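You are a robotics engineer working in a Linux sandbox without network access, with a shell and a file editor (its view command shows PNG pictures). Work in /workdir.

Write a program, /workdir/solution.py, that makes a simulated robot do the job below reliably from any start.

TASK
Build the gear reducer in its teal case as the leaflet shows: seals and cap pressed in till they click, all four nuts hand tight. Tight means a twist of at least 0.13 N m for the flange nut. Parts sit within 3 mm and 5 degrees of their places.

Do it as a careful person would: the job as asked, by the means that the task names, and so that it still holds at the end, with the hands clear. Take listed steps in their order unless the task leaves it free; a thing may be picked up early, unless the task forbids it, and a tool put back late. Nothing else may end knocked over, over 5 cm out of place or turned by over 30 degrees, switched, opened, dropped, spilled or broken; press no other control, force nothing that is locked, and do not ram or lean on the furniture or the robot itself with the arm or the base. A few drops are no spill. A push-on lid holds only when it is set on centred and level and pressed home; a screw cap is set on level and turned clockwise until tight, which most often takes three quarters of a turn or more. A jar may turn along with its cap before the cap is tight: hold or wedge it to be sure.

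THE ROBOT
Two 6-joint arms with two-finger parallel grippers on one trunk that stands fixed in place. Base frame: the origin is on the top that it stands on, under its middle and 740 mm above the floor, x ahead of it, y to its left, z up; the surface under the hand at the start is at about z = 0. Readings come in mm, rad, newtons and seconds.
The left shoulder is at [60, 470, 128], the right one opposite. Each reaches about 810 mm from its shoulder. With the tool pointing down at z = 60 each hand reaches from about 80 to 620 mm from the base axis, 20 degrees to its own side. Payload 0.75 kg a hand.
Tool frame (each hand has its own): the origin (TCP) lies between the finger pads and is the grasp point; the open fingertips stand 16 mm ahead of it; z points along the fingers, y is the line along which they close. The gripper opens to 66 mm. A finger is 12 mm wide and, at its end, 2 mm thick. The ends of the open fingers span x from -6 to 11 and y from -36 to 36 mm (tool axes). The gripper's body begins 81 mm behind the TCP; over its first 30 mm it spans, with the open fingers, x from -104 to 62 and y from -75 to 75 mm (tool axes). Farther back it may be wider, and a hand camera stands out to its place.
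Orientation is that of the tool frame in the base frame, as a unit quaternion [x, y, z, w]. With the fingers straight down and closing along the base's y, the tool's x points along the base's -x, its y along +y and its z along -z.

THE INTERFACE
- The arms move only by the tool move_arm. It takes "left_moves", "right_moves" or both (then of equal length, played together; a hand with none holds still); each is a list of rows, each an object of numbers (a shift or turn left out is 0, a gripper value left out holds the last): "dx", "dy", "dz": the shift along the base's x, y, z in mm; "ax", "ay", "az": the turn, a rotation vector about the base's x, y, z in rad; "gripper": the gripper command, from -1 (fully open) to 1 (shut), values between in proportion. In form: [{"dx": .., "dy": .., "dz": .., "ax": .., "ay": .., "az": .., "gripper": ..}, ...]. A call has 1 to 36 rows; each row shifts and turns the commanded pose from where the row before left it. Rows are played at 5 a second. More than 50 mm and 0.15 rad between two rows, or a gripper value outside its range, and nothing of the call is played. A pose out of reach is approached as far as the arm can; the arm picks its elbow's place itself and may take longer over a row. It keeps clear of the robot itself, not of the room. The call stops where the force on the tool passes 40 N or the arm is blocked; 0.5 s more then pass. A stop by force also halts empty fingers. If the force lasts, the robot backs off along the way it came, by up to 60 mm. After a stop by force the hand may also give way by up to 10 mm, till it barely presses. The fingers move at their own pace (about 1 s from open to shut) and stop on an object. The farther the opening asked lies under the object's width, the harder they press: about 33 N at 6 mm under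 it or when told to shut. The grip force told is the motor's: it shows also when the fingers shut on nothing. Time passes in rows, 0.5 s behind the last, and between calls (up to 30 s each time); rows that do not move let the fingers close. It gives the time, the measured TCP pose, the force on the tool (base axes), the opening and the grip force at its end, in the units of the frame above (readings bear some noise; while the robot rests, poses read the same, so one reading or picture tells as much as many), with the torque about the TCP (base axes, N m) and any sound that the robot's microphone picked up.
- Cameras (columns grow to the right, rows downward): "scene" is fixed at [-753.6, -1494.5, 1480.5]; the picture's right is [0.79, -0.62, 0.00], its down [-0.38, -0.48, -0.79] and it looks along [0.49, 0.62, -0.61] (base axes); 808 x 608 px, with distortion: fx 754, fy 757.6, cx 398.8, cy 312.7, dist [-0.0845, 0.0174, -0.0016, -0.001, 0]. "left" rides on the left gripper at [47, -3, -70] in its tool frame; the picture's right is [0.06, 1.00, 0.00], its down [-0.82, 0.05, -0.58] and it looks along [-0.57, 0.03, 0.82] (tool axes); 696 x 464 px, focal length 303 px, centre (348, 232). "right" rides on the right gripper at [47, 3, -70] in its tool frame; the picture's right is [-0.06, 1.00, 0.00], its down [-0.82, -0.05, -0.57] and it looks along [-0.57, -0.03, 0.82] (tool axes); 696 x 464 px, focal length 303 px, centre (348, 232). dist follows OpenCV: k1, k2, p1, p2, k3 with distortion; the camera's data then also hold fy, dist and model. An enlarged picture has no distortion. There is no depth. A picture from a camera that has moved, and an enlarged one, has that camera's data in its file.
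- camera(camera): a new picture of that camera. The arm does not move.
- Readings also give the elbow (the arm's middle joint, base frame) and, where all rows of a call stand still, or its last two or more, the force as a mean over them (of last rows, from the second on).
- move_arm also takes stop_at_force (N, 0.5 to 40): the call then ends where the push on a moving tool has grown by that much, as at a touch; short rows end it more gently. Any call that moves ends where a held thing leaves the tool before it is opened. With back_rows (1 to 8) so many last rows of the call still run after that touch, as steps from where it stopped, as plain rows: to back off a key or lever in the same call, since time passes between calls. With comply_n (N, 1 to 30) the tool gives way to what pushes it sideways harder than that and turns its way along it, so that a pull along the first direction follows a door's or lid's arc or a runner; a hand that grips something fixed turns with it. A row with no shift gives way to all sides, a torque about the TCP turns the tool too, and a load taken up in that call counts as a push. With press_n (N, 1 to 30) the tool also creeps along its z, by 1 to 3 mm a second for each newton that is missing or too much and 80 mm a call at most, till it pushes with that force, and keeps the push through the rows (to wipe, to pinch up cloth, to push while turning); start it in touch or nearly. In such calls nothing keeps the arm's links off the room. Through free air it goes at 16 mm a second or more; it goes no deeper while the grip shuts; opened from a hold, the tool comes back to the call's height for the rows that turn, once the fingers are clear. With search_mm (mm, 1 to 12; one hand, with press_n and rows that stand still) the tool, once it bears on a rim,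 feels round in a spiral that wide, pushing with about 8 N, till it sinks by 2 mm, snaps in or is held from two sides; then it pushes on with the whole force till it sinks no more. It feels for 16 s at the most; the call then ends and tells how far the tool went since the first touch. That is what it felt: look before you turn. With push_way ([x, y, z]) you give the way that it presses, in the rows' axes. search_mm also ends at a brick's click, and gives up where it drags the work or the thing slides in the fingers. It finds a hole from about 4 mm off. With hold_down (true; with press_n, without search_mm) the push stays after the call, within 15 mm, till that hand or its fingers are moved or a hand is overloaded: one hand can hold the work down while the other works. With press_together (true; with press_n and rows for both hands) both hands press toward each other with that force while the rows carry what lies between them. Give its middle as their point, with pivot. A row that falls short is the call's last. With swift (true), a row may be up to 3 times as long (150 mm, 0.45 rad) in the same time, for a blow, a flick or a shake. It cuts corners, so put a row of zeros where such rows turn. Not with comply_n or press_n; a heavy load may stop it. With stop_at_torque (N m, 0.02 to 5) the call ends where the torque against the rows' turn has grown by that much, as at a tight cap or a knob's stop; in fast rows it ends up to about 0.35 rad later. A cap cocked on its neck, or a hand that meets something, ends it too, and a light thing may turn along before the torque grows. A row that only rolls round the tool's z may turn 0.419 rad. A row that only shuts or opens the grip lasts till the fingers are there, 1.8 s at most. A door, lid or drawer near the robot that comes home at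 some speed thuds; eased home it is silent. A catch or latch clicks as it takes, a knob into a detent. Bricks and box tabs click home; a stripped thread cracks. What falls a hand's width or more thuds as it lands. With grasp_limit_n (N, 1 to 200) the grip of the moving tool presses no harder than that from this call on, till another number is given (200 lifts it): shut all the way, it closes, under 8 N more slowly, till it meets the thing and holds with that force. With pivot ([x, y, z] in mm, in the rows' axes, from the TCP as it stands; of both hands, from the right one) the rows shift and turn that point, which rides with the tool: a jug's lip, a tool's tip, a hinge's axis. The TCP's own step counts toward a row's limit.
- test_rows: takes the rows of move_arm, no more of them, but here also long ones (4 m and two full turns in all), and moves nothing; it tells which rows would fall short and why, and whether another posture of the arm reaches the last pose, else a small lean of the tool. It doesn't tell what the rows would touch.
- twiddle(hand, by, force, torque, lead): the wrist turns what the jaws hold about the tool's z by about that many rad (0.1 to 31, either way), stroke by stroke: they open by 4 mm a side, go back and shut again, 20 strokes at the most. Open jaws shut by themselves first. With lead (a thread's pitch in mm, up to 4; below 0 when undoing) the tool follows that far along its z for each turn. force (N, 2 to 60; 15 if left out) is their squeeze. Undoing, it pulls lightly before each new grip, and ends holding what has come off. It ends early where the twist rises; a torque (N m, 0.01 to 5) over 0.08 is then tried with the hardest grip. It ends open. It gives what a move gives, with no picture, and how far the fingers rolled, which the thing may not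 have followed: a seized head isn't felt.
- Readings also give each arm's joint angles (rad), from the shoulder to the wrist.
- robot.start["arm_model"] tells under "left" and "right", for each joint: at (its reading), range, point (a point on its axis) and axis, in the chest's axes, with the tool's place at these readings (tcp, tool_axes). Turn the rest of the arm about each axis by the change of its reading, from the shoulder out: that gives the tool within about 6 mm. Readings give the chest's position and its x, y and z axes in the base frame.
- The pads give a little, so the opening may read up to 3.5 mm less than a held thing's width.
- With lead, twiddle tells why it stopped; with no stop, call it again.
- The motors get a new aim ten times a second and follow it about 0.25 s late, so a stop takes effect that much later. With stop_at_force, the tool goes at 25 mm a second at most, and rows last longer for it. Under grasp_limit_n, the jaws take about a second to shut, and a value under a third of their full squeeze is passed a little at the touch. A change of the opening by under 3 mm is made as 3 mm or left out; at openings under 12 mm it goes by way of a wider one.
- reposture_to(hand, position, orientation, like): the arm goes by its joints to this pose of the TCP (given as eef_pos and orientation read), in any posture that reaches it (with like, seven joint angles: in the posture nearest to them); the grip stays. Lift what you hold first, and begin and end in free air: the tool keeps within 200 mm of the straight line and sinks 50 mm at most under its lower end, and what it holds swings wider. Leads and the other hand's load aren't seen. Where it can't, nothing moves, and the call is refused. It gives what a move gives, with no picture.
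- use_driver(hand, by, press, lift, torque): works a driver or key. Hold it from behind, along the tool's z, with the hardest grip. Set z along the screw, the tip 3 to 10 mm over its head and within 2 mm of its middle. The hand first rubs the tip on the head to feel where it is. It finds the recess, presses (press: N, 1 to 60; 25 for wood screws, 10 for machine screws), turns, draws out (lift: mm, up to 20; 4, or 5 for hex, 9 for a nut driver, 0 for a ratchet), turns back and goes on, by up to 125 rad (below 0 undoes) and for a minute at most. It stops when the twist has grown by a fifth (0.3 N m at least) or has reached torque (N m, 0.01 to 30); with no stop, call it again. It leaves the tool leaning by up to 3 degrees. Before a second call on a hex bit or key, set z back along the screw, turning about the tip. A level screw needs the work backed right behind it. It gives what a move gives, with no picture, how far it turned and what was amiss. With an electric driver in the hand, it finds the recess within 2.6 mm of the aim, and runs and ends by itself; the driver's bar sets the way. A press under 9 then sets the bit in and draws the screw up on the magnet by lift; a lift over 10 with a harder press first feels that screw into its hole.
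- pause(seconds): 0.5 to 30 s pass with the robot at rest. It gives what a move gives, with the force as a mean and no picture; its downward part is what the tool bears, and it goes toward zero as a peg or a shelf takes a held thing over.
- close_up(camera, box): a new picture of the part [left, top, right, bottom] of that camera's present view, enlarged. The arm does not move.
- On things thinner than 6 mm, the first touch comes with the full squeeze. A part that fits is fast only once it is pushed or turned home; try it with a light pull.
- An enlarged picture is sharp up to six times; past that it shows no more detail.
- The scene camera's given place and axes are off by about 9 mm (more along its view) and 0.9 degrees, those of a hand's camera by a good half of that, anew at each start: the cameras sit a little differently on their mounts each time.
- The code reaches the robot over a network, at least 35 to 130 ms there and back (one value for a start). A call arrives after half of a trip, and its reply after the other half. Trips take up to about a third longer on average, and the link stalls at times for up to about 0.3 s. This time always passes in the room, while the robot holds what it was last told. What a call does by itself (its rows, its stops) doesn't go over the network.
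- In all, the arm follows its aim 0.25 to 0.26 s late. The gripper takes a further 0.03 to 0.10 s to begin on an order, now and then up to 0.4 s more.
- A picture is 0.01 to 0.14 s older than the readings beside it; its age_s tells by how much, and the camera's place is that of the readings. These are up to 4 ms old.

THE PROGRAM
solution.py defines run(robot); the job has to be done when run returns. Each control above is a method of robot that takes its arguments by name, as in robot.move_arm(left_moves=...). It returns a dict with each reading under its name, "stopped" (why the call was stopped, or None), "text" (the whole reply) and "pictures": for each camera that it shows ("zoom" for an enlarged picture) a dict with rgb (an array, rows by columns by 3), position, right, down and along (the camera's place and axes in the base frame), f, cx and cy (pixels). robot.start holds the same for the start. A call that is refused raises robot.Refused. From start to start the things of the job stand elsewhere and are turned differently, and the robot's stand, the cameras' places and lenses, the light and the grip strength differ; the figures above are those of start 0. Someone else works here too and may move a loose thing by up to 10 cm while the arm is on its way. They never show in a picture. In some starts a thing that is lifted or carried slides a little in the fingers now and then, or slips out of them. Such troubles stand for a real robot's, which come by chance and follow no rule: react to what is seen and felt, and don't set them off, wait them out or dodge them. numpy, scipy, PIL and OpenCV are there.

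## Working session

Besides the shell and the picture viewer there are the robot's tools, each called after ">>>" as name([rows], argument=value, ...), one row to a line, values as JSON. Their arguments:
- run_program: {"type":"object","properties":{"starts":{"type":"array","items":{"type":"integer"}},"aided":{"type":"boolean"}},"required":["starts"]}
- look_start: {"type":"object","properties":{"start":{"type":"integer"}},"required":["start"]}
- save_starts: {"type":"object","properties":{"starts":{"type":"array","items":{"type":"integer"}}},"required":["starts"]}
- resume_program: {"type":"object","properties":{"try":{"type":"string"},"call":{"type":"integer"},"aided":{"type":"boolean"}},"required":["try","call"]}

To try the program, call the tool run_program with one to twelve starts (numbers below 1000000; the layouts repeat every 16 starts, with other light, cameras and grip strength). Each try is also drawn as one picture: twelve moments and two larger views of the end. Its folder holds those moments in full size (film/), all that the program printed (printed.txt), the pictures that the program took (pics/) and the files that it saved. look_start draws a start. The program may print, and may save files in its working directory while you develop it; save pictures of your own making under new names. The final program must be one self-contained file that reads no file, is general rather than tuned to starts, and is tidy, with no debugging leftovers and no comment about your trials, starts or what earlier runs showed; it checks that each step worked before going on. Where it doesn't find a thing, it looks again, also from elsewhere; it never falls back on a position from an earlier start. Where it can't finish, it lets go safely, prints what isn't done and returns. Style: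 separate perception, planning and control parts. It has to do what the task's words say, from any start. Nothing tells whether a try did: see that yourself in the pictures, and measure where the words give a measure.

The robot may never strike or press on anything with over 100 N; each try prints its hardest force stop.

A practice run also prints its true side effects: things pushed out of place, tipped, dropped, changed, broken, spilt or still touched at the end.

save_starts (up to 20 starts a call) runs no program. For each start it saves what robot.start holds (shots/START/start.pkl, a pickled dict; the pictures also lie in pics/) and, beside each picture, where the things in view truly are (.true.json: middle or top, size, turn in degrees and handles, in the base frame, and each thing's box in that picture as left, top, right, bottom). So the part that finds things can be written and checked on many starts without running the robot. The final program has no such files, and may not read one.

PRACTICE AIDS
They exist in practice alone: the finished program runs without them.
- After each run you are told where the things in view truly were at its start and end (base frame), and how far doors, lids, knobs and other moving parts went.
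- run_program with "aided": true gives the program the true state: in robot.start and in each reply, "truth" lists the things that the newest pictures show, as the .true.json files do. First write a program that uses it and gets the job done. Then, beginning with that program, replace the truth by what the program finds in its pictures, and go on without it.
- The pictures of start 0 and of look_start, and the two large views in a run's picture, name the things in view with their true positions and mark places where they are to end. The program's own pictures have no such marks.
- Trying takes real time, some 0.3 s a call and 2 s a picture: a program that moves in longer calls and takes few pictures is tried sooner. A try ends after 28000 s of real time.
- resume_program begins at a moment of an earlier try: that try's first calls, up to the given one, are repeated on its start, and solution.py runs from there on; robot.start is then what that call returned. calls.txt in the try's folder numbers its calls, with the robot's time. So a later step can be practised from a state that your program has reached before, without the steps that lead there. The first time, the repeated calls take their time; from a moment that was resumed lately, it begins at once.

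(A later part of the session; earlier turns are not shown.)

>>> run_program(starts=[1008,1009,1010,1011,1012,1013,1014,1015])

```text
start 1008: the program ran to its end; ended at 2796 s after 1783 calls; force stops 0; side effects: none; picture: runs/051_start1008/film.png
truly, at the start (base frame, mm): small ball bearing middle [320.0, -500.0, 6.0], turned 29.0 degrees; small ball bearing middle [129.0, -61.0, 6.0], turned 150.0 degrees; large ball bearing middle [55.0, -235.0, 6.0], turned 141.0 degrees; small ball bearing middle [335.0, -432.0, 6.0], turned 106.0 degrees; small ball bearing middle [476.0, -429.0, 6.0], turned -178.0 degrees; large ball bearing middle [297.0, -250.0, 6.0], turned 170.0 degrees; hollow output shaft middle [386.0, -248.0, 44.0], turned -135.0 degrees; input pinion shaft middle [422.0, -361.0, 52.0], turned 72.0 degrees; layshaft gear middle [606.0, -290.0, 34.0], turned -9.0 degrees; bronze output wheel middle [259.0, 90.0, 13.0], turned 167.0 degrees; spacer sleeve middle [314.0, 197.0, 8.0], turned -45.0 degrees; green gasket middle [305.0, 344.0, 11.0], turned -90.0 degrees; gear case cover middle [475.0, 251.0, 12.0], turned -90.0 degrees; small oil seal middle [233.0, -8.0, 4.0], turned 39.0 degrees; blind cap middle [387.0, -166.0, 4.0], turned -168.0 degrees; large oil seal middle [330.0, -339.0, 4.0], turned -169.0 degrees
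truly, at the end (base frame, mm): hollow output shaft middle [410.0, -70.0, 62.0], turned -115.0 degrees; input pinion shaft middle [410.0, 36.0, 70.0], turned 115.0 degrees; green gasket middle [410.0, -24.0, 69.0], turned -90.0 degrees; gear case cover middle [410.0, -24.0, 81.0], turned -90.0 degrees; small oil seal middle [411.0, 36.0, 91.0], turned 61.0 degrees; blind cap middle [410.0, -12.0, 91.0], turned 152.0 degrees; large oil seal middle [410.0, -70.0, 92.0], turned -33.0 degrees; flange nut middle [359.0, 32.0, 90.0], turned -45.0 degrees; flange nut middle [474.0, -70.0, 90.0], turned 84.0 degrees; flange nut middle [461.0, 32.0, 90.0], turned -162.0 degrees; flange nut middle [346.0, -70.0, 90.0], turned 24.0 degrees; torch middle [670.0, 420.0, 22.0], turned -65.0 degrees
small seal: the left hand has lost its part
large seal: the right hand has lost its part
large seal: the right hand has lost its part
built

start 1009: the program ran to its end; ended at 2154 s after 1397 calls; force stops 0; side effects: none; picture: runs/051_start1009/film.png
truly, at the start (base frame, mm): small ball bearing middle [218.0, -321.0, 6.0], turned -48.0 degrees; small ball bearing middle [91.0, -186.0, 6.0], turned 10.0 degrees; small ball bearing middle [231.0, 17.0, 6.0], turned -39.0 degrees; small ball bearing middle [77.0, -124.0, 6.0], turned -49.0 degrees; large ball bearing middle [297.0, -187.0, 6.0], turned 86.0 degrees; hollow output shaft middle [264.0, -429.0, 44.0], turned 69.0 degrees; input pinion shaft middle [577.0, -307.0, 52.0], turned 108.0 degrees; layshaft gear middle [415.0, -478.0, 34.0], turned 163.0 degrees; bronze output wheel middle [181.0, 151.0, 13.0], turned -154.0 degrees; spacer sleeve middle [231.0, -53.0, 8.0], turned -171.0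 degrees; green gasket middle [305.0, 344.0, 11.0], turned -90.0 degrees; gear case cover middle [475.0, 251.0, 12.0], turned -90.0 degrees; small oil seal middle [299.0, -252.0, 4.0], turned -109.0 degrees; blind cap middle [393.0, -191.0, 4.0], turned 27.0 degrees; large oil seal middle [417.0, -311.0, 4.0], turned 18.0 degrees; flange nut middle [107.0, 3.0, 6.0], turned 139.0 degrees
truly, at the end (base frame, mm): hollow output shaft middle [410.0, -70.0, 62.0], turned 109.0 degrees; input pinion shaft middle [410.0, 36.0, 70.0], turned 161.0 degrees; green gasket middle [410.0, -24.0, 69.0], turned -90.0 degrees; gear case cover middle [410.0, -24.0, 81.0], turned -90.0 degrees; small oil seal middle [411.0, 36.0, 91.0], turned -101.0 degrees; blind cap middle [410.0, -12.0, 91.0], turned -6.0 degrees; large oil seal middle [410.0, -70.0, 92.0], turned 48.0 degrees; flange nut middle [461.0, 32.0, 90.0], turned 172.0 degrees; flange nut middle [359.0, 32.0, 90.0], turned 42.0 degrees; flange nut middle [474.0, -70.0, 90.0], turned -153.0 degrees; flange nut middle [346.0, -70.0, 90.0], turned 139.0 degrees; torch middle [670.0, 420.0, 22.0], turned -65.0 degrees
cap: the right hand has lost its part
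built

start 1010: the program ran to its end; ended at 2104 s after 1276 calls; force stops 0; side effects: none; picture: runs/051_start1010/film.png
truly, at the start (base frame, mm): small ball bearing middle [137.0, -189.0, 6.0], turned 155.0 degrees; small ball bearing middle [226.0, -287.0, 6.0], turned -13.0 degrees; small ball bearing middle [258.0, -216.0, 6.0], turned 110.0 degrees; small ball bearing middle [318.0, -273.0, 6.0], turned -172.0 degrees; large ball bearing middle [400.0, -486.0, 6.0], turned 179.0 degrees; hollow output shaft middle [354.0, -197.0, 44.0], turned -2.0 degrees; input pinion shaft middle [277.0, -434.0, 52.0], turned -87.0 degrees; layshaft gear middle [552.0, -464.0, 34.0], turned -164.0 degrees; bronze output wheel middle [164.0, 93.0, 13.0], turned 161.0 degrees; spacer sleeve middle [471.0, 48.0, 8.0], turned 33.0 degrees; green gasket middle [255.0, 344.0, 11.0], turned -90.0 degrees; gear case cover middle [425.0, 251.0, 12.0], turned -90.0 degrees; small oil seal middle [63.0, -225.0, 4.0], turned -101.0 degrees; large oil seal middle [388.0, -365.0, 4.0], turned 33.0 degrees; flange nut middle [248.0, -129.0, 6.0], turned -121.0 degrees; flange nut middle [469.0, -104.0, 6.0], turned -26.0 degrees
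truly, at the end (base frame, mm): hollow output shaft middle [360.0, -70.0, 62.0], turned 7.0 degrees; input pinion shaft middle [360.0, 36.0, 70.0], turned -22.0 degrees; green gasket middle [360.0, -24.0, 69.0], turned -90.0 degrees; gear case cover middle [361.0, -24.0, 81.0], turned -90.0 degrees; small oil seal middle [361.0, 36.0, 91.0], turned -129.0 degrees; blind cap middle [361.0, -12.0, 91.0], turned 86.0 degrees; large oil seal middle [361.0, -70.0, 92.0], turned 61.0 degrees; flange nut middle [424.0, -70.0, 90.0], turned -89.0 degrees; flange nut middle [411.0, 32.0, 90.0], turned -129.0 degrees; flange nut middle [309.0, 32.0, 90.0], turned -154.0 degrees; flange nut middle [296.0, -70.0, 90.0], turned -78.0 degrees; torch middle [620.0, 420.0, 22.0], turned -65.0 degrees
large bearing in the case: the right hand has lost its part
large bearing in the case: the right hand has lost its part
cap: the right hand has lost its part
built

start 1011: the program ran to its end; ended at 2186 s after 1346 calls; force stops 0; side effects: none; picture: runs/051_start1011/film.png
truly, at the start (base frame, mm): small ball bearing middle [328.0, -431.0, 6.0], turned 147.0 degrees; small ball bearing middle [115.0, -114.0, 6.0], turned -51.0 degrees; large ball bearing middle [47.0, -289.0, 6.0], turned 162.0 degrees; small ball bearing middle [517.0, 2.0, 6.0], turned 107.0 degrees; small ball bearing middle [341.0, -357.0, 6.0], turned 142.0 degrees; large ball bearing middle [221.0, -136.0, 6.0], turned -152.0 degrees; hollow output shaft middle [313.0, -121.0, 44.0], turned -135.0 degrees; input pinion shaft middle [250.0, -347.0, 52.0], turned -72.0 degrees; layshaft gear middle [564.0, -378.0, 27.0], turned -90.0 degrees; bronze output wheel middle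 [173.0, 72.0, 13.0], turned -171.0 degrees; spacer sleeve middle [406.0, -180.0, 8.0], turned 13.0 degrees; green gasket middle [305.0, 344.0, 11.0], turned -90.0 degrees; gear case cover middle [475.0, 251.0, 12.0], turned -90.0 degrees; small oil seal middle [287.0, -207.0, 4.0], turned -83.0 degrees; blind cap middle [507.0, -468.0, 4.0], turned 171.0 degrees; large oil seal middle [409.0, -448.0, 4.0], turned 58.0 degrees
truly, at the end (base frame, mm): hollow output shaft middle [410.0, -70.0, 62.0], turned -134.0 degrees; input pinion shaft middle [410.0, 36.0, 70.0], turned -44.0 degrees; green gasket middle [410.0, -25.0, 69.0], turned -90.0 degrees; gear case cover middle [410.0, -24.0, 81.0], turned -90.0 degrees; small oil seal middle [410.0, 36.0, 91.0], turned -70.0 degrees; blind cap middle [410.0, -12.0, 91.0], turned -139.0 degrees; large oil seal middle [411.0, -70.0, 92.0], turned 106.0 degrees; flange nut middle [346.0, -70.0, 90.0], turned 101.0 degrees; flange nut middle [359.0, 32.0, 90.0], turned -16.0 degrees; flange nut middle [461.0, 32.0, 90.0], turned -68.0 degrees; flange nut middle [474.0, -70.0, 90.0], turned 143.0 degrees; torch middle [670.0, 420.0, 22.0], turned -65.0 degrees
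pinion's bearing in the case: the small bearing is not where it was
pinion's bearing in the cover: the right hand has lost its part
built

start 1012: the program ran to its end; ended at 759 s after 567 calls; force stops 0; side effects: none; picture: runs/051_start1012/film.png
truly, at the start (base frame, mm): small ball bearing middle [229.0, -134.0, 6.0], turned 152.0 degrees; small ball bearing middle [243.0, -62.0, 6.0], turned 88.0 degrees; large ball bearing middle [261.0, -448.0, 6.0], turned -11.0 degrees; small ball bearing middle [149.0, 0.0, 6.0], turned 113.0 degrees; small ball bearing middle [410.0, -272.0, 6.0], turned 167.0 degrees; large ball bearing middle [111.0, -259.0, 6.0], turned -94.0 degrees; hollow output shaft middle [518.0, 91.0, 44.0], turned -137.0 degrees; input pinion shaft middle [291.0, -352.0, 52.0], turned 99.0 degrees; layshaft gear middle [544.0, -324.0, 34.0], turned 106.0 degrees; bronze output wheel middle [308.0, 139.0, 13.0], turned -82.0 degrees; spacer sleeve middle [511.0, 34.0, 8.0], turned 14.0 degrees; green gasket middle [305.0, 344.0, 11.0], turned -90.0 degrees; gear case cover middle [475.0, 251.0, 12.0], turned -90.0 degrees; small oil seal middle [213.0, -300.0, 4.0], turned 24.0 degrees; blind cap middle [284.0, -204.0, 4.0], turned -25.0 degrees; large oil seal middle [337.0, -281.0, 4.0], turned -85.0 degrees
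truly, at the end (base frame, mm): small ball bearing middle [229.0, -134.0, 6.0], turned 152.0 degrees; small ball bearing middle [243.0, -62.0, 6.0], turned 88.0 degrees; large ball bearing middle [408.0, -66.0, 36.0], turned -41.0 degrees; small ball bearing middle [149.0, 0.0, 6.0], turned 113.0 degrees; small ball bearing middle [410.0, -272.0, 6.0], turned 167.0 degrees; large ball bearing middle [409.0, -96.0, 30.0], turned -179.0 degrees; hollow output shaft middle [518.0, 91.0, 44.0], turned -137.0 degrees; input pinion shaft middle [291.0, -352.0, 52.0], turned 99.0 degrees; layshaft gear middle [544.0, -324.0, 34.0], turned 106.0 degrees; bronze output wheel middle [308.0, 139.0, 13.0], turned -82.0 degrees; spacer sleeve middle [511.0, 34.0, 8.0], turned 14.0 degrees; green gasket middle [305.0, 344.0, 11.0], turned -90.0 degrees; gear case cover middle [475.0, 251.0, 12.0], turned -90.0 degrees; small oil seal middle [213.0, -300.0, 4.0], turned 24.0 degrees; blind cap middle [284.0, -204.0, 4.0], turned -25.0 degrees; large oil seal middle [337.0, -281.0, 4.0], turned -85.0 degrees
large bearing in the case: the large bearing is not in its place
large bearing in the case: the large bearing is not in its place
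large bearing in the case: no large bearing is within reach
large bearing in the case: no large bearing is within reach
large bearing in the case: no large bearing is within reach
large bearing in the case: no large bearing is within reach
large bearing in the case: no large bearing is within reach
large bearing in the case: no large bearing is within reach
Stopped: the large bearing could not be fitted large bearing in the case

start 1013: the program ran to its end; ended at 2201 s after 1323 calls; force stops 0; side effects: none; picture: runs/051_start1013/film.png
truly, at the start (base frame, mm): small ball bearing middle [185.0, 124.0, 6.0], turned -140.0 degrees; small ball bearing middle [342.0, -331.0, 6.0], turned 61.0 degrees; large ball bearing middle [128.0, -32.0, 6.0], turned -26.0 degrees; small ball bearing middle [373.0, -261.0, 6.0], turned 59.0 degrees; small ball bearing middle [385.0, -431.0, 6.0], turned -101.0 degrees; large ball bearing middle [75.0, -295.0, 6.0], turned 103.0 degrees; input pinion shaft middle [498.0, -226.0, 52.0], turned -35.0 degrees; layshaft gear middle [565.0, -369.0, 34.0], turned -169.0 degrees; bronze output wheel middle [91.0, 248.0, 13.0], turned 86.0 degrees; spacer sleeve middle [250.0, 167.0, 8.0], turned 62.0 degrees; green gasket middle [255.0, 394.0, 11.0], turned -90.0 degrees; gear case cover middle [425.0, 301.0, 12.0], turned -90.0 degrees; small oil seal middle [300.0, -238.0, 4.0], turned -160.0 degrees; blind cap middle [95.0, -125.0, 4.0], turned 90.0 degrees; large oil seal middle [188.0, -357.0, 4.0], turned 163.0 degrees; flange nut middle [474.0, 8.0, 6.0], turned 86.0 degrees
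truly, at the end (base frame, mm): hollow output shaft middle [360.0, -20.0, 62.0], turned -23.0 degrees; input pinion shaft middle [360.0, 86.0, 70.0], turned 4.0 degrees; green gasket middle [360.0, 26.0, 69.0], turned -90.0 degrees; gear case cover middle [360.0, 26.0, 81.0], turned -90.0 degrees; small oil seal middle [360.0, 86.0, 91.0], turned -141.0 degrees; blind cap middle [360.0, 38.0, 91.0], turned 130.0 degrees; large oil seal middle [360.0, -20.0, 92.0], turned -177.0 degrees; flange nut middle [411.0, 82.0, 90.0], turned 90.0 degrees; flange nut middle [424.0, -20.0, 90.0], turned 72.0 degrees; flange nut middle [309.0, 82.0, 90.0], turned -140.0 degrees; flange nut middle [296.0, -20.0, 90.0], turned 24.0 degrees; torch middle [620.0, 470.0, 22.0], turned -65.0 degrees
built

start 1014: the program ran to its end; ended at 2036 s after 1152 calls; force stops 0; side effects: none; picture: runs/051_start1014/film.png
truly, at the start (base frame, mm): small ball bearing middle [230.0, -432.0, 6.0], turned 165.0 degrees; small ball bearing middle [85.0, -23.0, 6.0], turned -80.0 degrees; large ball bearing middle [220.0, -240.0, 6.0], turned -91.0 degrees; small ball bearing middle [254.0, -308.0, 6.0], turned 39.0 degrees; small ball bearing middle [191.0, -172.0, 6.0], turned 1.0 degrees; large ball bearing middle [376.0, -420.0, 6.0], turned 9.0 degrees; hollow output shaft middle [460.0, -75.0, 44.0], turned 2.0 degrees; input pinion shaft middle [581.0, -266.0, 15.0], turned -90.0 degrees; layshaft gear middle [540.0, -376.0, 34.0], turned -27.0 degrees; bronze output wheel middle [133.0, 160.0, 13.0], turned 5.0 degrees; spacer sleeve middle [225.0, -90.0, 8.0], turned 165.0 degrees; green gasket middle [255.0, 344.0, 11.0], turned -90.0 degrees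; gear case cover middle [462.0, 338.0, 12.0], turned -87.0 degrees; small oil seal middle [161.0, -96.0, 4.0], turned 143.0 degrees; blind cap middle [323.0, -336.0, 4.0], turned 108.0 degrees; large oil seal middle [318.0, -221.0, 4.0], turned -38.0 degrees
truly, at the end (base frame, mm): hollow output shaft middle [360.0, -70.0, 62.0], turned 41.0 degrees; input pinion shaft middle [360.0, 36.0, 70.0], turned -21.0 degrees; green gasket middle [360.0, -24.0, 69.0], turned -90.0 degrees; gear case cover middle [360.0, -24.0, 81.0], turned -90.0 degrees; small oil seal middle [360.0, 36.0, 91.0], turned 163.0 degrees; blind cap middle [360.0, -12.0, 91.0], turned 139.0 degrees; large oil seal middle [360.0, -70.0, 92.0], turned -28.0 degrees; flange nut middle [411.0, 32.0, 90.0], turned -130.0 degrees; flange nut middle [296.0, -70.0, 90.0], turned -151.0 degrees; flange nut middle [424.0, -70.0, 90.0], turned 93.0 degrees; flange nut middle [309.0, 32.0, 90.0], turned 104.0 degrees; torch middle [620.0, 420.0, 22.0], turned -65.0 degrees
pinion's bearing in the cover: the right hand has lost its part
built

start 1015: the program ran to its end; ended at 2225 s after 1304 calls; force stops 0; side effects: none; picture: runs/051_start1015/film.png
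truly, at the start (base frame, mm): small ball bearing middle [285.0, -423.0, 6.0], turned 26.0 degrees; small ball bearing middle [65.0, -294.0, 6.0], turned -18.0 degrees; large ball bearing middle [339.0, -259.0, 6.0], turned 11.0 degrees; small ball bearing middle [406.0, -204.0, 6.0], turned -97.0 degrees; small ball bearing middle [82.0, -151.0, 6.0], turned 148.0 degrees; large ball bearing middle [232.0, -156.0, 6.0], turned 159.0 degrees; hollow output shaft middle [280.0, -55.0, 44.0], turned 128.0 degrees; input pinion shaft middle [342.0, -349.0, 52.0], turned 108.0 degrees; layshaft gear middle [434.0, -327.0, 34.0], turned -142.0 degrees; bronze output wheel middle [306.0, 166.0, 13.0], turned -85.0 degrees; spacer sleeve middle [519.0, 58.0, 8.0], turned 85.0 degrees; green gasket middle [305.0, 344.0, 11.0], turned -90.0 degrees; gear case cover middle [475.0, 251.0, 12.0], turned -90.0 degrees; blind cap middle [274.0, -349.0, 4.0], turned 28.0 degrees; large oil seal middle [559.0, -457.0, 4.0], turned -83.0 degrees; flange nut middle [149.0, -221.0, 6.0], turned 123.0 degrees
truly, at the end (base frame, mm): hollow output shaft middle [410.0, -70.0, 62.0], turned 117.0 degrees; input pinion shaft middle [410.0, 36.0, 70.0], turned 159.0 degrees; green gasket middle [410.0, -24.0, 69.0], turned -90.0 degrees; gear case cover middle [410.0, -24.0, 81.0], turned -90.0 degrees; small oil seal middle [411.0, 36.0, 91.0], turned -50.0 degrees; blind cap middle [410.0, -11.0, 92.0], turned 48.0 degrees; large oil seal middle [410.0, -70.0, 92.0], turned -33.0 degrees; flange nut middle [346.0, -70.0, 90.0], turned 87.0 degrees; flange nut middle [474.0, -70.0, 90.0], turned 82.0 degrees; flange nut middle [359.0, 32.0, 90.0], turned 28.0 degrees; flange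 nut middle [461.0, 32.0, 90.0], turned -29.0 degrees; torch middle [670.0, 420.0, 22.0], turned -65.0 degrees
sleeve: the sleeve is not where it was
built
```

```bash
cd /workdir; ls; wc -l src/*; ls runs | tail -12; cat dev/n.sh; cat dev/b.sh dev/build.sh
```

```text
__pycache__
dev
lay.py
pics
runs
shots
solution.py
src
start0
   124 src/a_geometry.py
   112 src/b_edges.py
    61 src/c_arm.py
    68 src/d_shapes.py
   403 src/d_zparts.py
   192 src/e_vision.py
    83 src/f_calibration.py
   199 src/g_scene.py
   170 src/g_survey.py
   271 src/h_plan.py
   273 src/k_hand.py
   115 src/l_cell.py
   445 src/m_skills.py
   216 src/n_job.py
  2732 total
050_start59
050_start60
050_start61
050_start67
051_start1008
051_start1009
051_start1010
051_start1011
051_start1012
051_start1013
051_start1014
051_start1015
#!/bin/bash
# n.sh run from_regex [lines] : notes from first match
awk -v p="$2" '$0~p{f=1} f' /workdir/runs/$1/notes.txt | head -${3:-60} | sed 's/  */ /g; s/ from plan.*//; s/^ [0-9]* [0-9]* //' | cut -c1-${4:-170}
#!/bin/bash
# dev build: src + devtools + experiment
cd /workdir; dev/build.sh dev/devtools.py "$@" && python3 -m pyflakes solution.py 2>/dev/null | grep -v 'redefinition\|imported but' | head
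#!/bin/bash
# usage: build.sh [extra files appended]
cd /workdir
cat src/*.py "$@" > solution.py
python3 -m py_compile solution.py && wc -l solution.py
```

```bash
cd /workdir; cat src/n_job.py
```

```text
# ======================================================================================
# CONTROL: the leaflet's steps
# ======================================================================================

ATTEMPTS = 8
MESHING = tuple(np.array([0, 0.5, 0.25, -0.25]) * 2 * np.pi / PINION.fold)
KEYING = tuple(rad([0, 0, 3, -3, 6, -6]))
NUT_TRAVEL = 9.0                # how far a nut's thread takes it down


@dataclass
class Step:
    """A part and its seat, which is given in the case's frame."""
    name: str
    part: Part
    seat: Seat
    slack: float                # how far above its seat the part may seem to stand when it is home
    spans: tuple = ()           # the openings at which the fingertips can press on it
    clicks: bool = False

    @property
    def forces(self):
        """How hard the part may be pressed, go after go. A nut gets as many goes."""
        return (35, 35, 35) if self.clicks else (14, 20, 28) if self.spans or self.part is NUT else ()

    def has_entered(self, miss):
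        """Whether a part that is so far off its place can be pressed or screwed home from there."""
        if self.part is NUT:
            return length(miss[:2]) < 2.2 and miss[2] < self.seat.entry - 3
        return length(miss[:2]) < 4 + 10 * length(miss[3:5])

    def is_home(self, miss):
        if self.part is GASKET:
            return length(miss[:2]) < 2.2 and miss[2] < self.slack
        return length(miss[:2]) < 2.2 and miss[2] < self.slack and length(miss[3:5]) < rad(4.2)


def at(y, z, x=0.0):
    return pose([x, y, z])


STEPS = [
    Step("large bearing in the case", LARGE_BEARING, Seat(at(OUTPUT, 17), (6.9,), 3), 2.8, (36,)),
    Step("layshaft's bearing in the case", SMALL_BEARING, Seat(at(LAY, 17), (6.9,), 3), 2.8, (24, 16)),
    Step("pinion's bearing in the case", SMALL_BEARING, Seat(at(INPUT, 17), (6.9,), 3), 2.8, (24, 16)),
    Step("hollow shaft", HOLLOW_SHAFT, Seat(at(OUTPUT, 18), (11,)), 5.5),
    Step("wheel", WHEEL, Seat(at(OUTPUT, 32), (74, 19), keyed=True, hosts=(HOLLOW_SHAFT,), twists=KEYING), 8),
    Step("sleeve", SLEEVE, Seat(at(OUTPUT, 58), (48,), 2), 4),
    Step("layshaft", LAYSHAFT, Seat(at(LAY, 18), (13, 10), twists=MESHING), 4),
    Step("input pinion", PINION, Seat(at(INPUT, 18), (16, 10), twists=MESHING), 4.5),
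    Step("gasket", GASKET, Seat(at(0, 67.5), release=37.5, keyed=True, by_eye=True), 25),
    Step("cover", COVER, Seat(at(0, 69.5), (33.5, 5.5), keyed=True, hosts=(LAYSHAFT, PINION, GASKET)), 3),
    Step("large bearing in the cover", LARGE_BEARING, Seat(at(OUTPUT, 75.5), (30.5,), 12.7, hosts=(COVER,)), 3, (36,)),
    Step("layshaft's bearing in the cover", SMALL_BEARING, Seat(at(LAY, 75.5), (17,), 13.5, hosts=(COVER,)), 2.8, (22,)),
    Step("pinion's bearing in the cover", SMALL_BEARING, Seat(at(INPUT, 75.5), (46.5,), 13.5, hosts=(COVER,)), 2.8, (22,)),
    Step("small seal", SMALL_SEAL, Seat(at(INPUT, 86.5), (35.5,), 3, hosts=(COVER,)), 5.5, (24,), clicks=True),
    Step("cap", CAP, Seat(at(LAY, 86.5), release=3.5, hosts=(COVER,), by_eye=True), 5.5, (16,), clicks=True),
    Step("large seal", LARGE_SEAL, Seat(at(OUTPUT, 87.5), (18.5,), 2, hosts=(COVER,)), 5.5, (35,), clicks=True),
    *(Step(f"nut {number}", NUT, Seat(at(y, 84.8, x), (18.2,), NUT_TRAVEL, hosts=(COVER,)), 2.6)
      for number, (x, y) in enumerate(STUDS, 1)),
]


class Job:
    """Works through the steps, checks each one and mends what went wrong."""

    def __init__(self, robot):
        self.cell, self.bench = Cell(robot), None
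        self.todo, self.surveys = list(STEPS), 0

    def _take_stock(self, views):
        take_stock(views, self.bench, [step.part for step in self.todo], [arm.shoulder for arm in self.cell.arms.values()])
        self.surveys += 1
        note("STOCK", [(item.part.name, item.place.round().tolist(), np.round(getattr(item, "why", 0), 2).tolist()) for item in self.bench.loose])

    def look_round(self):
        views = self.cell.look_round()
        robot = [Item(MAST, pose([-10, 0, 0]))] + [Item(PEDESTAL, pose(arm.shoulder * (1, 1, 0))) for arm in self.cell.arms.values()]
        self.bench = Bench(self.cell.case, robot)
        self._take_stock(views)

    def _search(self, step):
        """Looks at the whole bench anew. If a part for the step is short there and stands on its seat, gives that."""
        self._take_stock(self.cell.sweep_again(self.surveys))
        if sum(item.part is step.part for item in self.bench.loose) < sum(other.part is step.part for other in self.todo):
            item = Item(step.part, self.bench.case.pose @ step.seat.pose)
            if inspect(self.cell, self.bench, item, step.seat.entry) is not None:
                return item
        return None

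    def _seat(self, step):
        """A step's seat in the base frame."""
        frame = self.bench.case.pose @ step.seat.pose
        if step.part is WHEEL:
            shaft = self.bench.fitted_one(HOLLOW_SHAFT)
            find_key(self.cell, shaft)
            frame[:3, :3] = shaft.pose[:3, :3]
        hosts = tuple(item for item in self.bench.fitted if item.part in step.seat.hosts)
        return replace(step.seat, pose=frame, hosts=hosts)

    def _reach_for(self, part, seat):
        """A hand that stands over a part of this kind and has a way to move it."""
        items = [item for item in self.bench.loose if item.part is part]
        items = [item for item in items if self.bench.on_case(item)] or items
        for _ in range(3):
            hold = plan_move(self.bench, self.cell.arms, items, seat)
            if hold is None:
                raise Missing(f"no {part.name} is within reach")
            note("PLAN", part.name, hold.item.place, hold.side, hold.grip.toll, np.degrees([*hold.slant, hold.taken, hold.set_down]), round(hold.merit), hold.seat is seat)
            carrier, items = Carrier(self.cell, self.bench, hold), [hold.item]
            if carrier.approach():
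                break
        return carrier

    def _move_part(self, carrier):
        """Carries out one move. A part that does not go in is put back."""
        carrier.pick()
        try:
            carrier.insert()
        except Slipped:
            raise
        except Trouble:
            carrier.put_back()
            raise
        carrier.let_go()

    def _fetch(self, step):
        """Brings a step's part to its seat, by way of the table if no hand can do it in one move."""
        seat = self._seat(step)
        for _ in range(3):
            carrier = self._reach_for(step.part, seat)
            try:
                self._move_part(carrier)
            except Slipped as slip:
                self.bench.loose.remove(carrier.item)
                lost_at = carrier.pose
                carrier.leave()
                if length((lost_at - seat.pose)[:2, 3]) > 15:
                    raise Missing(str(slip)) from slip
                return Item(step.part, seat.pose.copy())
            if carrier.seat is seat:
                self.bench.loose.remove(carrier.item)
                return carrier.item
        raise Trouble(f"the {step.part.name} does not get to its place")

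    def _secure(self, step, item, clicks):
        """Presses or screws a part home as far as it needs that. Gives whether it is home, and where it was last seen."""
        pressed, tight, seen = None, False, None
        for force in (*step.forces, None):
            if step.clicks and self.cell.link.clicks > clicks:
                return True, seen
            seen = inspect(self.cell, self.bench, item, step.seat.entry)
            if seen is None:
                break
            miss = difference(seen, item.pose)
            if step.is_home(miss) and (tight if step.part is NUT else not step.clicks or force is None):
                return True, seen
            if force is None or not step.has_entered(miss):
                break
            if step.part is NUT:
                item.pose[:3, :3] = turn(heading(seen[:3, 0]) * Z)
                tight = Fastener(self.cell, self.bench, item, float(np.clip(miss[2], 0, NUT_TRAVEL))).run()
            else:
                pressed = press(self.cell, self.bench, item, step.spans, force, pressed)
        return False, seen

    def do(self, step):
        """Goes at a step until its part is seen to be home."""
        bench, clicks = self.bench, self.cell.link.clicks
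        placed, lost = None, False
        for _ in range(ATTEMPTS):
            try:
                if placed is None:
                    placed, lost = self._search(step) if lost else None, False
                    placed = placed or self._fetch(step)
                    bench.fitted.append(placed)
                home, seen = self._secure(step, placed, clicks)
                if home:
                    return
                bench.fitted.remove(placed)
                placed = None
                if seen is None:
                    raise Missing(f"the {step.part.name} is not in its place")
                bench.loose.append(Item(step.part, seen))
            except Trouble as trouble:
                print(f"{step.name}: {trouble}")
                note("TROUBLE", repr(trouble))
                lost |= isinstance(trouble, Missing)
        raise Hopeless(f"the {step.part.name} could not be fitted")

    def build(self):
        if self.bench is None:
            self.look_round()
        while self.todo:
            note(begin(self))
            self.do(self.todo[0])
            del self.todo[0]

    def stand_clear(self):
        for hand in (self.cell.active, *self.cell.hands.values()):
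            try:
                self.cell.park(hand)
            except Trouble as trouble:
                print(trouble)


def run(robot):
    job = Job(robot)
    try:
        job.build()
    except (Trouble, Hopeless) as reason:
        print(f"Stopped: {reason}. Not done: {', '.join(step.name for step in job.todo)}.")
    else:
        print("The gear reducer is built.")
    job.stand_clear()
```

```bash
cd /workdir; cat src/m_skills.py
```

```text
# ======================================================================================
# CONTROL: carrying parts
# ======================================================================================

# Where a part is tried, one after the other, when it does not enter its seat.
PECKS = np.vstack([np.zeros((3, 3)), (0.5 + 0.1 * np.arange(15))[:, None] * radial(2.4 * np.arange(15))])
# By how much the opening that is asked exceeds the gasket's width, pinch after pinch. Any less may buckle it.
LIGHT_PINCHES = (0.3,) * 15 + (0.2,) * 10 + (0.1,) * 15


def around(points, margin):
    return np.vstack([points + margin * way for way in (X, -X, Y, -Y)])


def case_offset(view, bench):
    """The small motion that takes the case to where it appears from the arm's present posture."""
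    fit = measure_assembly(view, bench)
    note("case seen", round(fit.share, 2), fit.matched, deg(difference(fit.pose, bench.case.pose)))
    return fit.pose @ inverse(bench.case.pose) if fit.share > 0.35 and fit.matched > 60 else np.eye(4)


class Carrier:
    """A hand that takes one part to a seat."""

    def __init__(self, cell, bench, hold):
        self.bench, self.hold = bench, hold
        self.item, self.part, self.seat, self.grip = hold.item, hold.item.part, hold.seat, hold.grip
        self.hand = cell.take(hold.side)
        self.grasp, self.spin = hold.grasp, hold.set_down - hold.taken
        self.in_hand, self.holding = inverse(self.grasp), False
        self.target, self.offset, self.aside = None, np.eye(4), np.zeros(3)

    @property
    def pose(self):
        return self.hand.tool @ self.in_hand

    @property
    def pads(self):
        """The point of the part that lies between the fingertips."""
        return carry(self.grasp, FINGERTIPS)

    # ---- picking up

    @property
    def at_part(self):
        return self.item.pose @ self.grasp

    def _over(self, height):
        """The tool's pose with its fingertips so far from touching the part."""
        return raised(self.at_part, (self.part.height - self.grip.low if self.item.upright else 18) + height)

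    def _sight(self, reach):
        view = self.hand.look(around(self.item.hull, reach + 4))
        if self.bench.on_case(self.item):
            fit = measure_on_case(view, self.part, self.bench.uncovered(self.item), self.item.pose, 0)
        else:
            fit = measure_on_table(view, self.item, reach)
        note("sight", self.part.name, round(fit.share, 2), deg(difference(fit.pose, self.item.pose)))
        if fit.share < self.part.plain:
            raise Missing(f"the {self.part.name} is not where it was")
        if self.part in (PINION, LAYSHAFT):
            teeth_turned = heading((inverse(self.item.pose) @ fit.pose)[:3, 0])
            self.grasp, self.spin = pose(axes=turn(-teeth_turned * Z)) @ self.grasp, self.spin + teeth_turned
        self.item.pose = fit.pose

    def approach(self):
        """Goes over the part and measures it. Tells whether it stands as the plan took it to."""
        self.hand.travel(within_reach(self.hand.arm, self._over(35)), CLEAR_LEVEL, opening=WIDEST)
        self.hand.grip(WIDEST)
        planned = self.at_part
        self._sight(9)
        change = difference(self.at_part, planned)
        return length(change[:3]) < 8 and length(change[3:]) < rad(6)

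    def _straddle(self):
        """Brings the open fingers round the part."""
        hand, grip = self.hand, self.grip
        for _ in range(4):
            if hand.move(self._over(14), pace=20):
                raise Trouble(f"the {hand.side} arm does not get to the {self.part.name}")
            hand.grip(WIDEST)
            self._sight(3)
            hand.move(self._over(5), pace=10, opening=grip.width + 2 * grip.room)
            hand.settle(self._over(5), sideways=1.5, upward=2.5)
            if hand.descend(self.at_part):
                return
            note("STALLED", deg(difference(hand.tool, self.at_part)))
        raise Missing(f"the fingers do not get round the {self.part.name}")

    def _pinch_lightly(self):
        """The fingers never stop quite where they are told, so they close anew until they just hold."""
        for margin in LIGHT_PINCHES:
            self.hand.grip(self.grip.width + 6.5)
            self.hand.grip(self.grip.width + margin)
            note("pinch", margin, self.hand.opening, self.hand.squeeze)
            if self.hand.squeeze > 1.1 and self.hand.opening < self.grip.width + 0.3:
                return
        raise Slipped("the gasket is not between the fingers")

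    def pick(self):
        hand = self.hand
        self._straddle()
        note("at grasp", deg(difference(hand.tool, self.at_part)))
        if self.part is GASKET:
            self._pinch_lightly()
        else:
            hand.grip(0)
        note("gripped", hand.opening, self.grip.width)
        self.in_hand = inverse(hand.tool) @ self.item.pose
        self.in_hand[1, 3] += (carry(inverse(self.grasp), self.pads) - carry(self.in_hand, self.pads))[1]
        self.holding = True
        self.check_grip()
        hand.rise(max(30.0, self.seat.pose[2, 3] + self.seat.entry + 15 - self.item.place[2]) if self.bench.on_case(self.item) else 30.0)

    @property
    def has_part(self):
        return self.holding and -5 < self.hand.opening - self.grip.width < 3

    def check_grip(self):
        if not self.has_part:
            raise Slipped(f"the {self.part.name} is not between the fingers")

    def measure(self):
        """Measures the part in the fingers."""
        self.check_grip()
        view = self.hand.look(around(carry(self.pose, self.part.hull), 7))
        fit = measure_in_hand(view, self.part, self.pose, self.part is GASKET or self.hold.slant[1] != 0)
        note("in hand", round(fit.share, 2), fit.matched, deg(difference(inverse(view.tool) @ fit.pose, self.in_hand)), deg(difference(inverse(view.tool) @ fit.pose, inverse(self.grasp))))
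        moved = np.linalg.norm(carry(fit.pose - self.pose, self.part.hull), axis=1).max()
        if fit.share > (0.35 if moved < 3 else 0.52):
            self.in_hand = inverse(view.tool) @ fit.pose
        elif self.part is GASKET and fit.share < 0.35:
            raise Slipped("the gasket is not between the fingers")

    # ---- setting down

    def _measure_case(self):
        if self.bench.on_case(Item(self.part, self.target)):
            view = self.hand.look()
            if self.part is not GASKET:
                view.hide(carry(self.pose, self.part.hull))
            self.offset = case_offset(view, self.bench)

    def _goal(self, height):
        return shifted(self.offset @ self.target, height * Z + self.aside) @ inverse(self.in_hand)

    @property
    def release(self):
        """The height at which the fingers have to let go. It is greater if they hold the part lower than planned."""
        lower = (self.pads - carry(inverse(self.in_hand), FINGERTIPS))[2]
        return self.seat.release + (max(0.0, lower) if self.seat.release > 0 else 0.0)

    def _lower(self, height, pace, push):
        """Lowers the part to a height. Tells whether it got there without more than this push."""
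        self.hand.lower(self._goal(height), self.in_hand[:3, 3], pace, push)
        note("   low %.1f" % height, self.aside[:2], deg(difference(self.pose, self.offset @ self.target)), self.hand.force, round(self.hand.push, 1))
        return self.height < height + 2 and self.hand.push < push

    def _go(self, height, **options):
        """Moves the part to a height above its seat."""
        self.hand.move(self._goal(height), point=self.in_hand[:3, 3], **options)
        note("   go %.1f" % height, self.aside[:2], deg(difference(self.pose, self.offset @ self.target)), self.hand.force)

    @property
    def height(self):
        return (self.pose - self.offset @ self.target)[2, 3]

    @property
    def off_centre(self):
        """How far sideways the part's worst point is from where it is to go."""
        ends = self.part.hull[self.part.hull[:, 2] < 1] if self.seat.keyed else np.zeros((1, 3))
        return np.linalg.norm((carry(self.pose, ends) - carry(self.offset @ self.target, ends))[:, :2], axis=1).max()

    def bring(self, target, entry):
        """Carries the part to just above the height at which it meets its seat."""
        hand = self.hand
        self.target, self.offset, self.aside = target, np.eye(4), np.zeros(3)
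        self.measure()
        hang = max((tool[2, 3] - carry(tool @ self.in_hand, self.part.hull)[:, 2].min() for tool in (hand.tool, self._goal(0))))
        hand.travel(within_reach(hand.arm, self._goal(entry + 60)), CLEAR_LEVEL - TIP + hang,
                    pace=20 if self.part.radius > 30 else 35)
        for height, pace in ((entry + 16, 12), (entry + 9, 8)):
            self.measure()
            self._measure_case()
            self._go(height, pace=pace)

    def _slide_in(self, start):
        """Lowers the part from a height, lightly at each rim, until it is in or catches. Tells whether it is in."""
        for rim in (rim for rim in self.seat.rims if rim < start):
            if self.height > rim + 6.5:
                self._lower(rim + 4, pace=5, push=12)
            if not self._lower(max(rim - 3.5, self.release), pace=2.5, push=5) and self.height > rim - 4.5:
                break
        else:
            if self.height > self.release + 1.2:
                self._lower(self.release, pace=4, push=9)
        return self.height < self.release + np.clip(self.seat.rims[-1] - 1.6 - self.release, 1.5, 3.5)

    def _feel_in(self):
        """Slides the part in. Where it catches, it is lifted a little and tried at another place and turn."""
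        seat, target = self.seat, self.target
        start, turns = seat.entry + 4, 0
        for attempt, self.aside in enumerate(PECKS):
            self.target = spun(target, seat.twists[turns % len(seat.twists)])
            if attempt or self.height > start + 2:
                self._go(start, pace=5, touch=start < seat.entry)
            if attempt:
                self.measure()
            if attempt % 6 == 5:
                self._measure_case()
            if self._slide_in(start):
                note("ENTERED", attempt)
                return
            caught = min((rim for rim in seat.rims if rim > self.height - 3), default=seat.entry)
            start = 4 + (seat.entry if caught > seat.entry - 10 else caught)
            turns += caught < seat.rims[-1] + 10
        raise Trouble(f"the {self.part.name} does not enter its place")

    def _centre(self):
        """Sets the part at the height of its release again and again until it stands well centred there."""
        for attempt in range(14):
            self._go(self.release + 6, pace=5)
            self._go(self.release, pace=3, touch=True)
            self.measure()
            note("centre", attempt, self.off_centre, self.height)
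            if self.off_centre < 0.8 + 0.05 * attempt and self.height < self.release + 2.5 + 0.15 * attempt:
                return
        raise Trouble(f"the {self.part.name} does not come to stand over its place")

    def insert(self):
        seat = self.seat
        self.bring(spun(seat.pose, self.spin), seat.entry)
        if seat.by_eye:
            self._centre()
        elif seat.rims:
            self._feel_in()
        else:
            self._lower(seat.release, pace=3, push=5)

    def let_go(self):
        """Opens as far as there is room and lifts the fingers clear. The part is then taken to be at its target."""
        hand, grip = self.hand, self.grip
        clearance = self.bench.clearance([self.item])
        fitting = (gap for gap in np.arange(grip.ease, 2, -1) if clearance(carry(hand.tool, hand_points(grip.width + 2 * gap))) > 1)
        opening = grip.width + 2 * next(fitting, 2.0)
        for _ in range(4):
            if hand.grip(opening) > grip.width + 1.5:
                break
            note("WEDGED", hand.opening)
            hand.rise(3)
        self.holding, self.item.pose = False, self.target
        self.withdraw()
        if grip.aside:
            self._strip()

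    def _strip(self):
        """A ring that has stayed on the finger in its bore is taken down again, and the finger is opened against its seat."""
        for _ in range(3):
            view = self.hand.look(around(carry(self.pose, self.part.hull), 7))
            fit = measure_in_hand(view, self.part, self.pose, True)
            note("clings?", round(fit.share, 2))
            if fit.share < 0.55:
                return
            self.in_hand = inverse(view.tool) @ fit.pose
            self._go(self.seat.entry + 6, pace=8)
            self._lower(self.release, pace=3, push=8)
            self.hand.grip(self.hand.opening + 5)
            self.withdraw()

    def withdraw(self):
        self.hand.rise(max(30.0, self.item.hull[:, 2].max() + 30 - self.hand.aim[2, 3],
                           self.bench.on_case(self.item) * (STUD_TOP + 25 - self.hand.aim[2, 3])))

    def leave(self):
        """Goes up and away after the part has been lost."""
        self.holding = False
        self.hand.grip(self.grip.width + 6)
        self.hand.rise(max(20.0, CLEAR_LEVEL - self.hand.aim[2, 3]))

    def put_back(self):
        """Lifts the part out of wherever it is and sets it down where it came from."""
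        self.hand.rise(max(10.0, STUD_TOP + 25 - self.pose[2, 3]))
        try:
            self.bring(self.item.pose, 0)
        except Trouble:
            self.check_grip()
            self.target, self.offset = raised(self.pose, -self.pose[2, 3]), np.eye(4)
        self._lower(0, pace=3, push=5)
        self.let_go()


# ======================================================================================
# CONTROL: checking, pressing and tightening
# ======================================================================================


def inspect(cell, bench, item, highest):
    """Where a part that should be at its place in the case truly is, or None if it is not seen there from any side."""
    for swing in (0.0, 0.9, -0.9):
        hand = cell.view_of(carry(item.pose, item.part.height * Z), swing)
        offset = case_offset(hand.look(), bench)
        view = hand.look(around(item.hull, 12))
        fit = measure_on_case(view, item.part, bench.uncovered(item), offset @ item.pose, highest)
        note("INSPECT", item.part.name, round(fit.share, 2), fit.matched, deg(difference(fit.pose, offset @ item.pose)))
        note(tell(item.part))
        if fit.share > item.part.plain:
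            return inverse(offset) @ fit.pose
    return None


def press(cell, bench, item, spans, force, avoid=None):
    """Presses on a part with both fingertips. Gives the pose in which it did."""
    plan = plan_press(bench, cell.arms, item, spans, avoid)
    if plan is None:
        raise Trouble(f"no hand gets at the {item.part.name} to press it")
    side, goal, span = plan
    hand, clicks = cell.take(side), cell.link.clicks
    hand.travel(within_reach(hand.arm, raised(goal, 60)), CLEAR_LEVEL, opening=WIDEST)
    goal = case_offset(hand.look(), bench) @ goal
    hand.move(raised(goal, 26), pace=15, opening=span)
    hand.move(raised(goal, 18), pace=8)
    hand.move(raised(goal, -2), pace=4, touch=True)
    note("touched", side, span, deg(difference(hand.tool, goal)), hand.force)
    hand.bear_down(force, clicks)
    hand.move(raised(goal, 25), raised(goal, 60), pace=12)
    return goal


def find_key(cell, shaft):
    """Looks round the hollow shaft for its key, and turns the shaft's frame to it."""
    hand = cell.take("right")
    inward = heading(hand.arm.shoulder - shaft.place)

    def look_from(direction):
        facing = inward + np.clip(wrap(direction - inward), -2.7, 2.7) + np.pi
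        stand = within_reach(hand.arm, pose(shaft.place + (shaft.part.height + 35) * Z, tool_axes(facing)))
        hand.travel(stand, stand[2, 3], opening=WIDEST)
        score, frame = measure_key(hand.look(around(carry(shaft.pose, [10 * Z, 75 * Z]), 22)), shaft.pose)
        note("key", round(score, 3), round(np.degrees(heading(frame[:3, 0])) + 90, 1))
        return score, frame

    for swing in rad([0, 80, 150, 40, -40, -80, -150, -115, 115]):
        score, frame = look_from(inward + swing)
        if score > 0.14:
            score, again = look_from(heading(frame[:3, 0]))
            change = heading((inverse(frame) @ again)[:3, 0])
            if score > 0.15 and abs(change) < rad(5):
                shaft.pose = spun(frame, change / 2)
                return
    raise Trouble("the hollow shaft's key is not seen")


class Fastener:
    """A hand that runs a nut down its stud, stroke by stroke, and tightens it."""
    PITCH, FLAT, OPEN = 1.5, np.pi / 3, 30.0
    TIGHT = 0.25

    def __init__(self, cell, bench, nut, travel):
        self.grip, self.height = replace(NUT.grips[0], low=5.5), travel
        plan = plan_strokes(cell.arms, nut.place + travel * Z)
        if plan is None:
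            raise Hopeless("no hand can turn a nut on one of the studs")
        side, self.lean, self.half = plan
        self.hand, self.foot = cell.take(side), nut.place
        self.outward = heading(self.foot - self.hand.arm.shoulder)
        self.flats = heading(nut.pose[:3, 0]) + self.grip.facings[0]
        self.hand.travel(within_reach(self.hand.arm, raised(self._at(self.outward), 55)), CLEAR_LEVEL, opening=WIDEST)
        self.foot = carry(case_offset(self.hand.look(), bench), self.foot)
        self.idle = 0.0             # the twist read while the nut turns freely
        self.turned = 0.0
        note("strokes", side, np.degrees([self.lean, self.half]))

    @property
    def facing(self):
        return self.outward + wrap(heading(self.hand.tool[:3, 1]) - np.pi / 2 - self.outward)

    def _at(self, facing, lower=0.0):
        return pose(self.foot + (self.height - lower) * Z) @ grasp_pose(self.grip, facing, self.lean)

    def _arc(self, start, end, lower=0.0):
        count = int(abs(end - start) / 0.13) + 1
        return [self._at(start + (end - start) * share, lower * share) for share in np.arange(1, count + 1) / count]

    def _stroke_start(self):
        """The facing farthest anticlockwise at which the pads lie on two flats."""
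        return self.flats + self.FLAT * np.floor((self.outward + self.half + 0.2 - self.flats) / self.FLAT)

    def _take_hold(self):
        """Swings the open fingers back round the nut and closes them on its flats."""
        hand = self.hand
        start, lower = self._stroke_start(), 0.0
        hand.move(*self._arc(self.facing, start))
        for _ in range(5):
            hand.settle(self._at(start, lower), sideways=1.5, tries=5)
            width = hand.grip(0)
            if 14 < width < 19.3:
                return start
            note("nut width", width, hand.above(self._at(start)))
            hand.grip(self.OPEN)
            lower += -1.5 if width > 19 else 2.5
            hand.move(self._at(start, lower - 3), self._at(start, lower), pace=4)
        raise Trouble("the fingers find no nut on the stud")

    def _twist(self):
        """Turns the gripped nut on in small steps. Tells whether it stands a tight nut's twist."""
        start = self.facing
        for angle in start - 0.04 * np.arange(1, 12):
            self.hand.move(self._at(angle), touch=True)
            note("   twist", round(start - angle, 2), round(start - self.facing, 3), self.hand.torque, self.idle, self.hand.opening)
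            if self.hand.torque[2] - self.idle > self.TIGHT:
                self.hand.move(self._at(self.facing), touch=True)
                return True
        return False

    def _stroke(self, start):
        """Turns the gripped nut on. Tells whether it has stopped and stands a tight nut's twist."""
        end = self.outward - self.half
        lower = self.PITCH * (start - end) / (2 * np.pi) + (2.0 if self.turned < 4 else 0)
        if self.hand.move(*self._arc(start, end, lower), touch=True, stop_at_torque=self.TIGHT):
            return self._twist()
        self.idle = self.hand.torque[2]
        return False

    def run(self):
        """Turns the nut until it is tight, and tries that once more with a new grip. Tells whether it got so."""
        hand, tight = self.hand, 0
        hand.move(raised(self._at(self._stroke_start()), 16), pace=20, opening=self.OPEN)
        hand.move(self._at(self._stroke_start()), pace=6)
        try:
            while tight < 2 and self.turned < 55:
                start = self._take_hold()
                try:
                    tight = tight + 1 if (self._twist() if tight else self._stroke(start)) else 0
                except Slipped:
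                    tight = 0
                self.flats, swept = self.facing, max(0.3, start - self.facing)
                self.height = max(0.0, self.height - self.PITCH * swept / (2 * np.pi))
                self.turned += swept
                note("turned %.1f" % self.turned, hand.tool[:3, 3] - self.foot, round(self.height, 1), hand.opening, hand.force, hand.torque, tight)
                hand.grip(self.OPEN)
            return tight == 2
        finally:
            hand.grip(self.OPEN)
            hand.rise(45)
```

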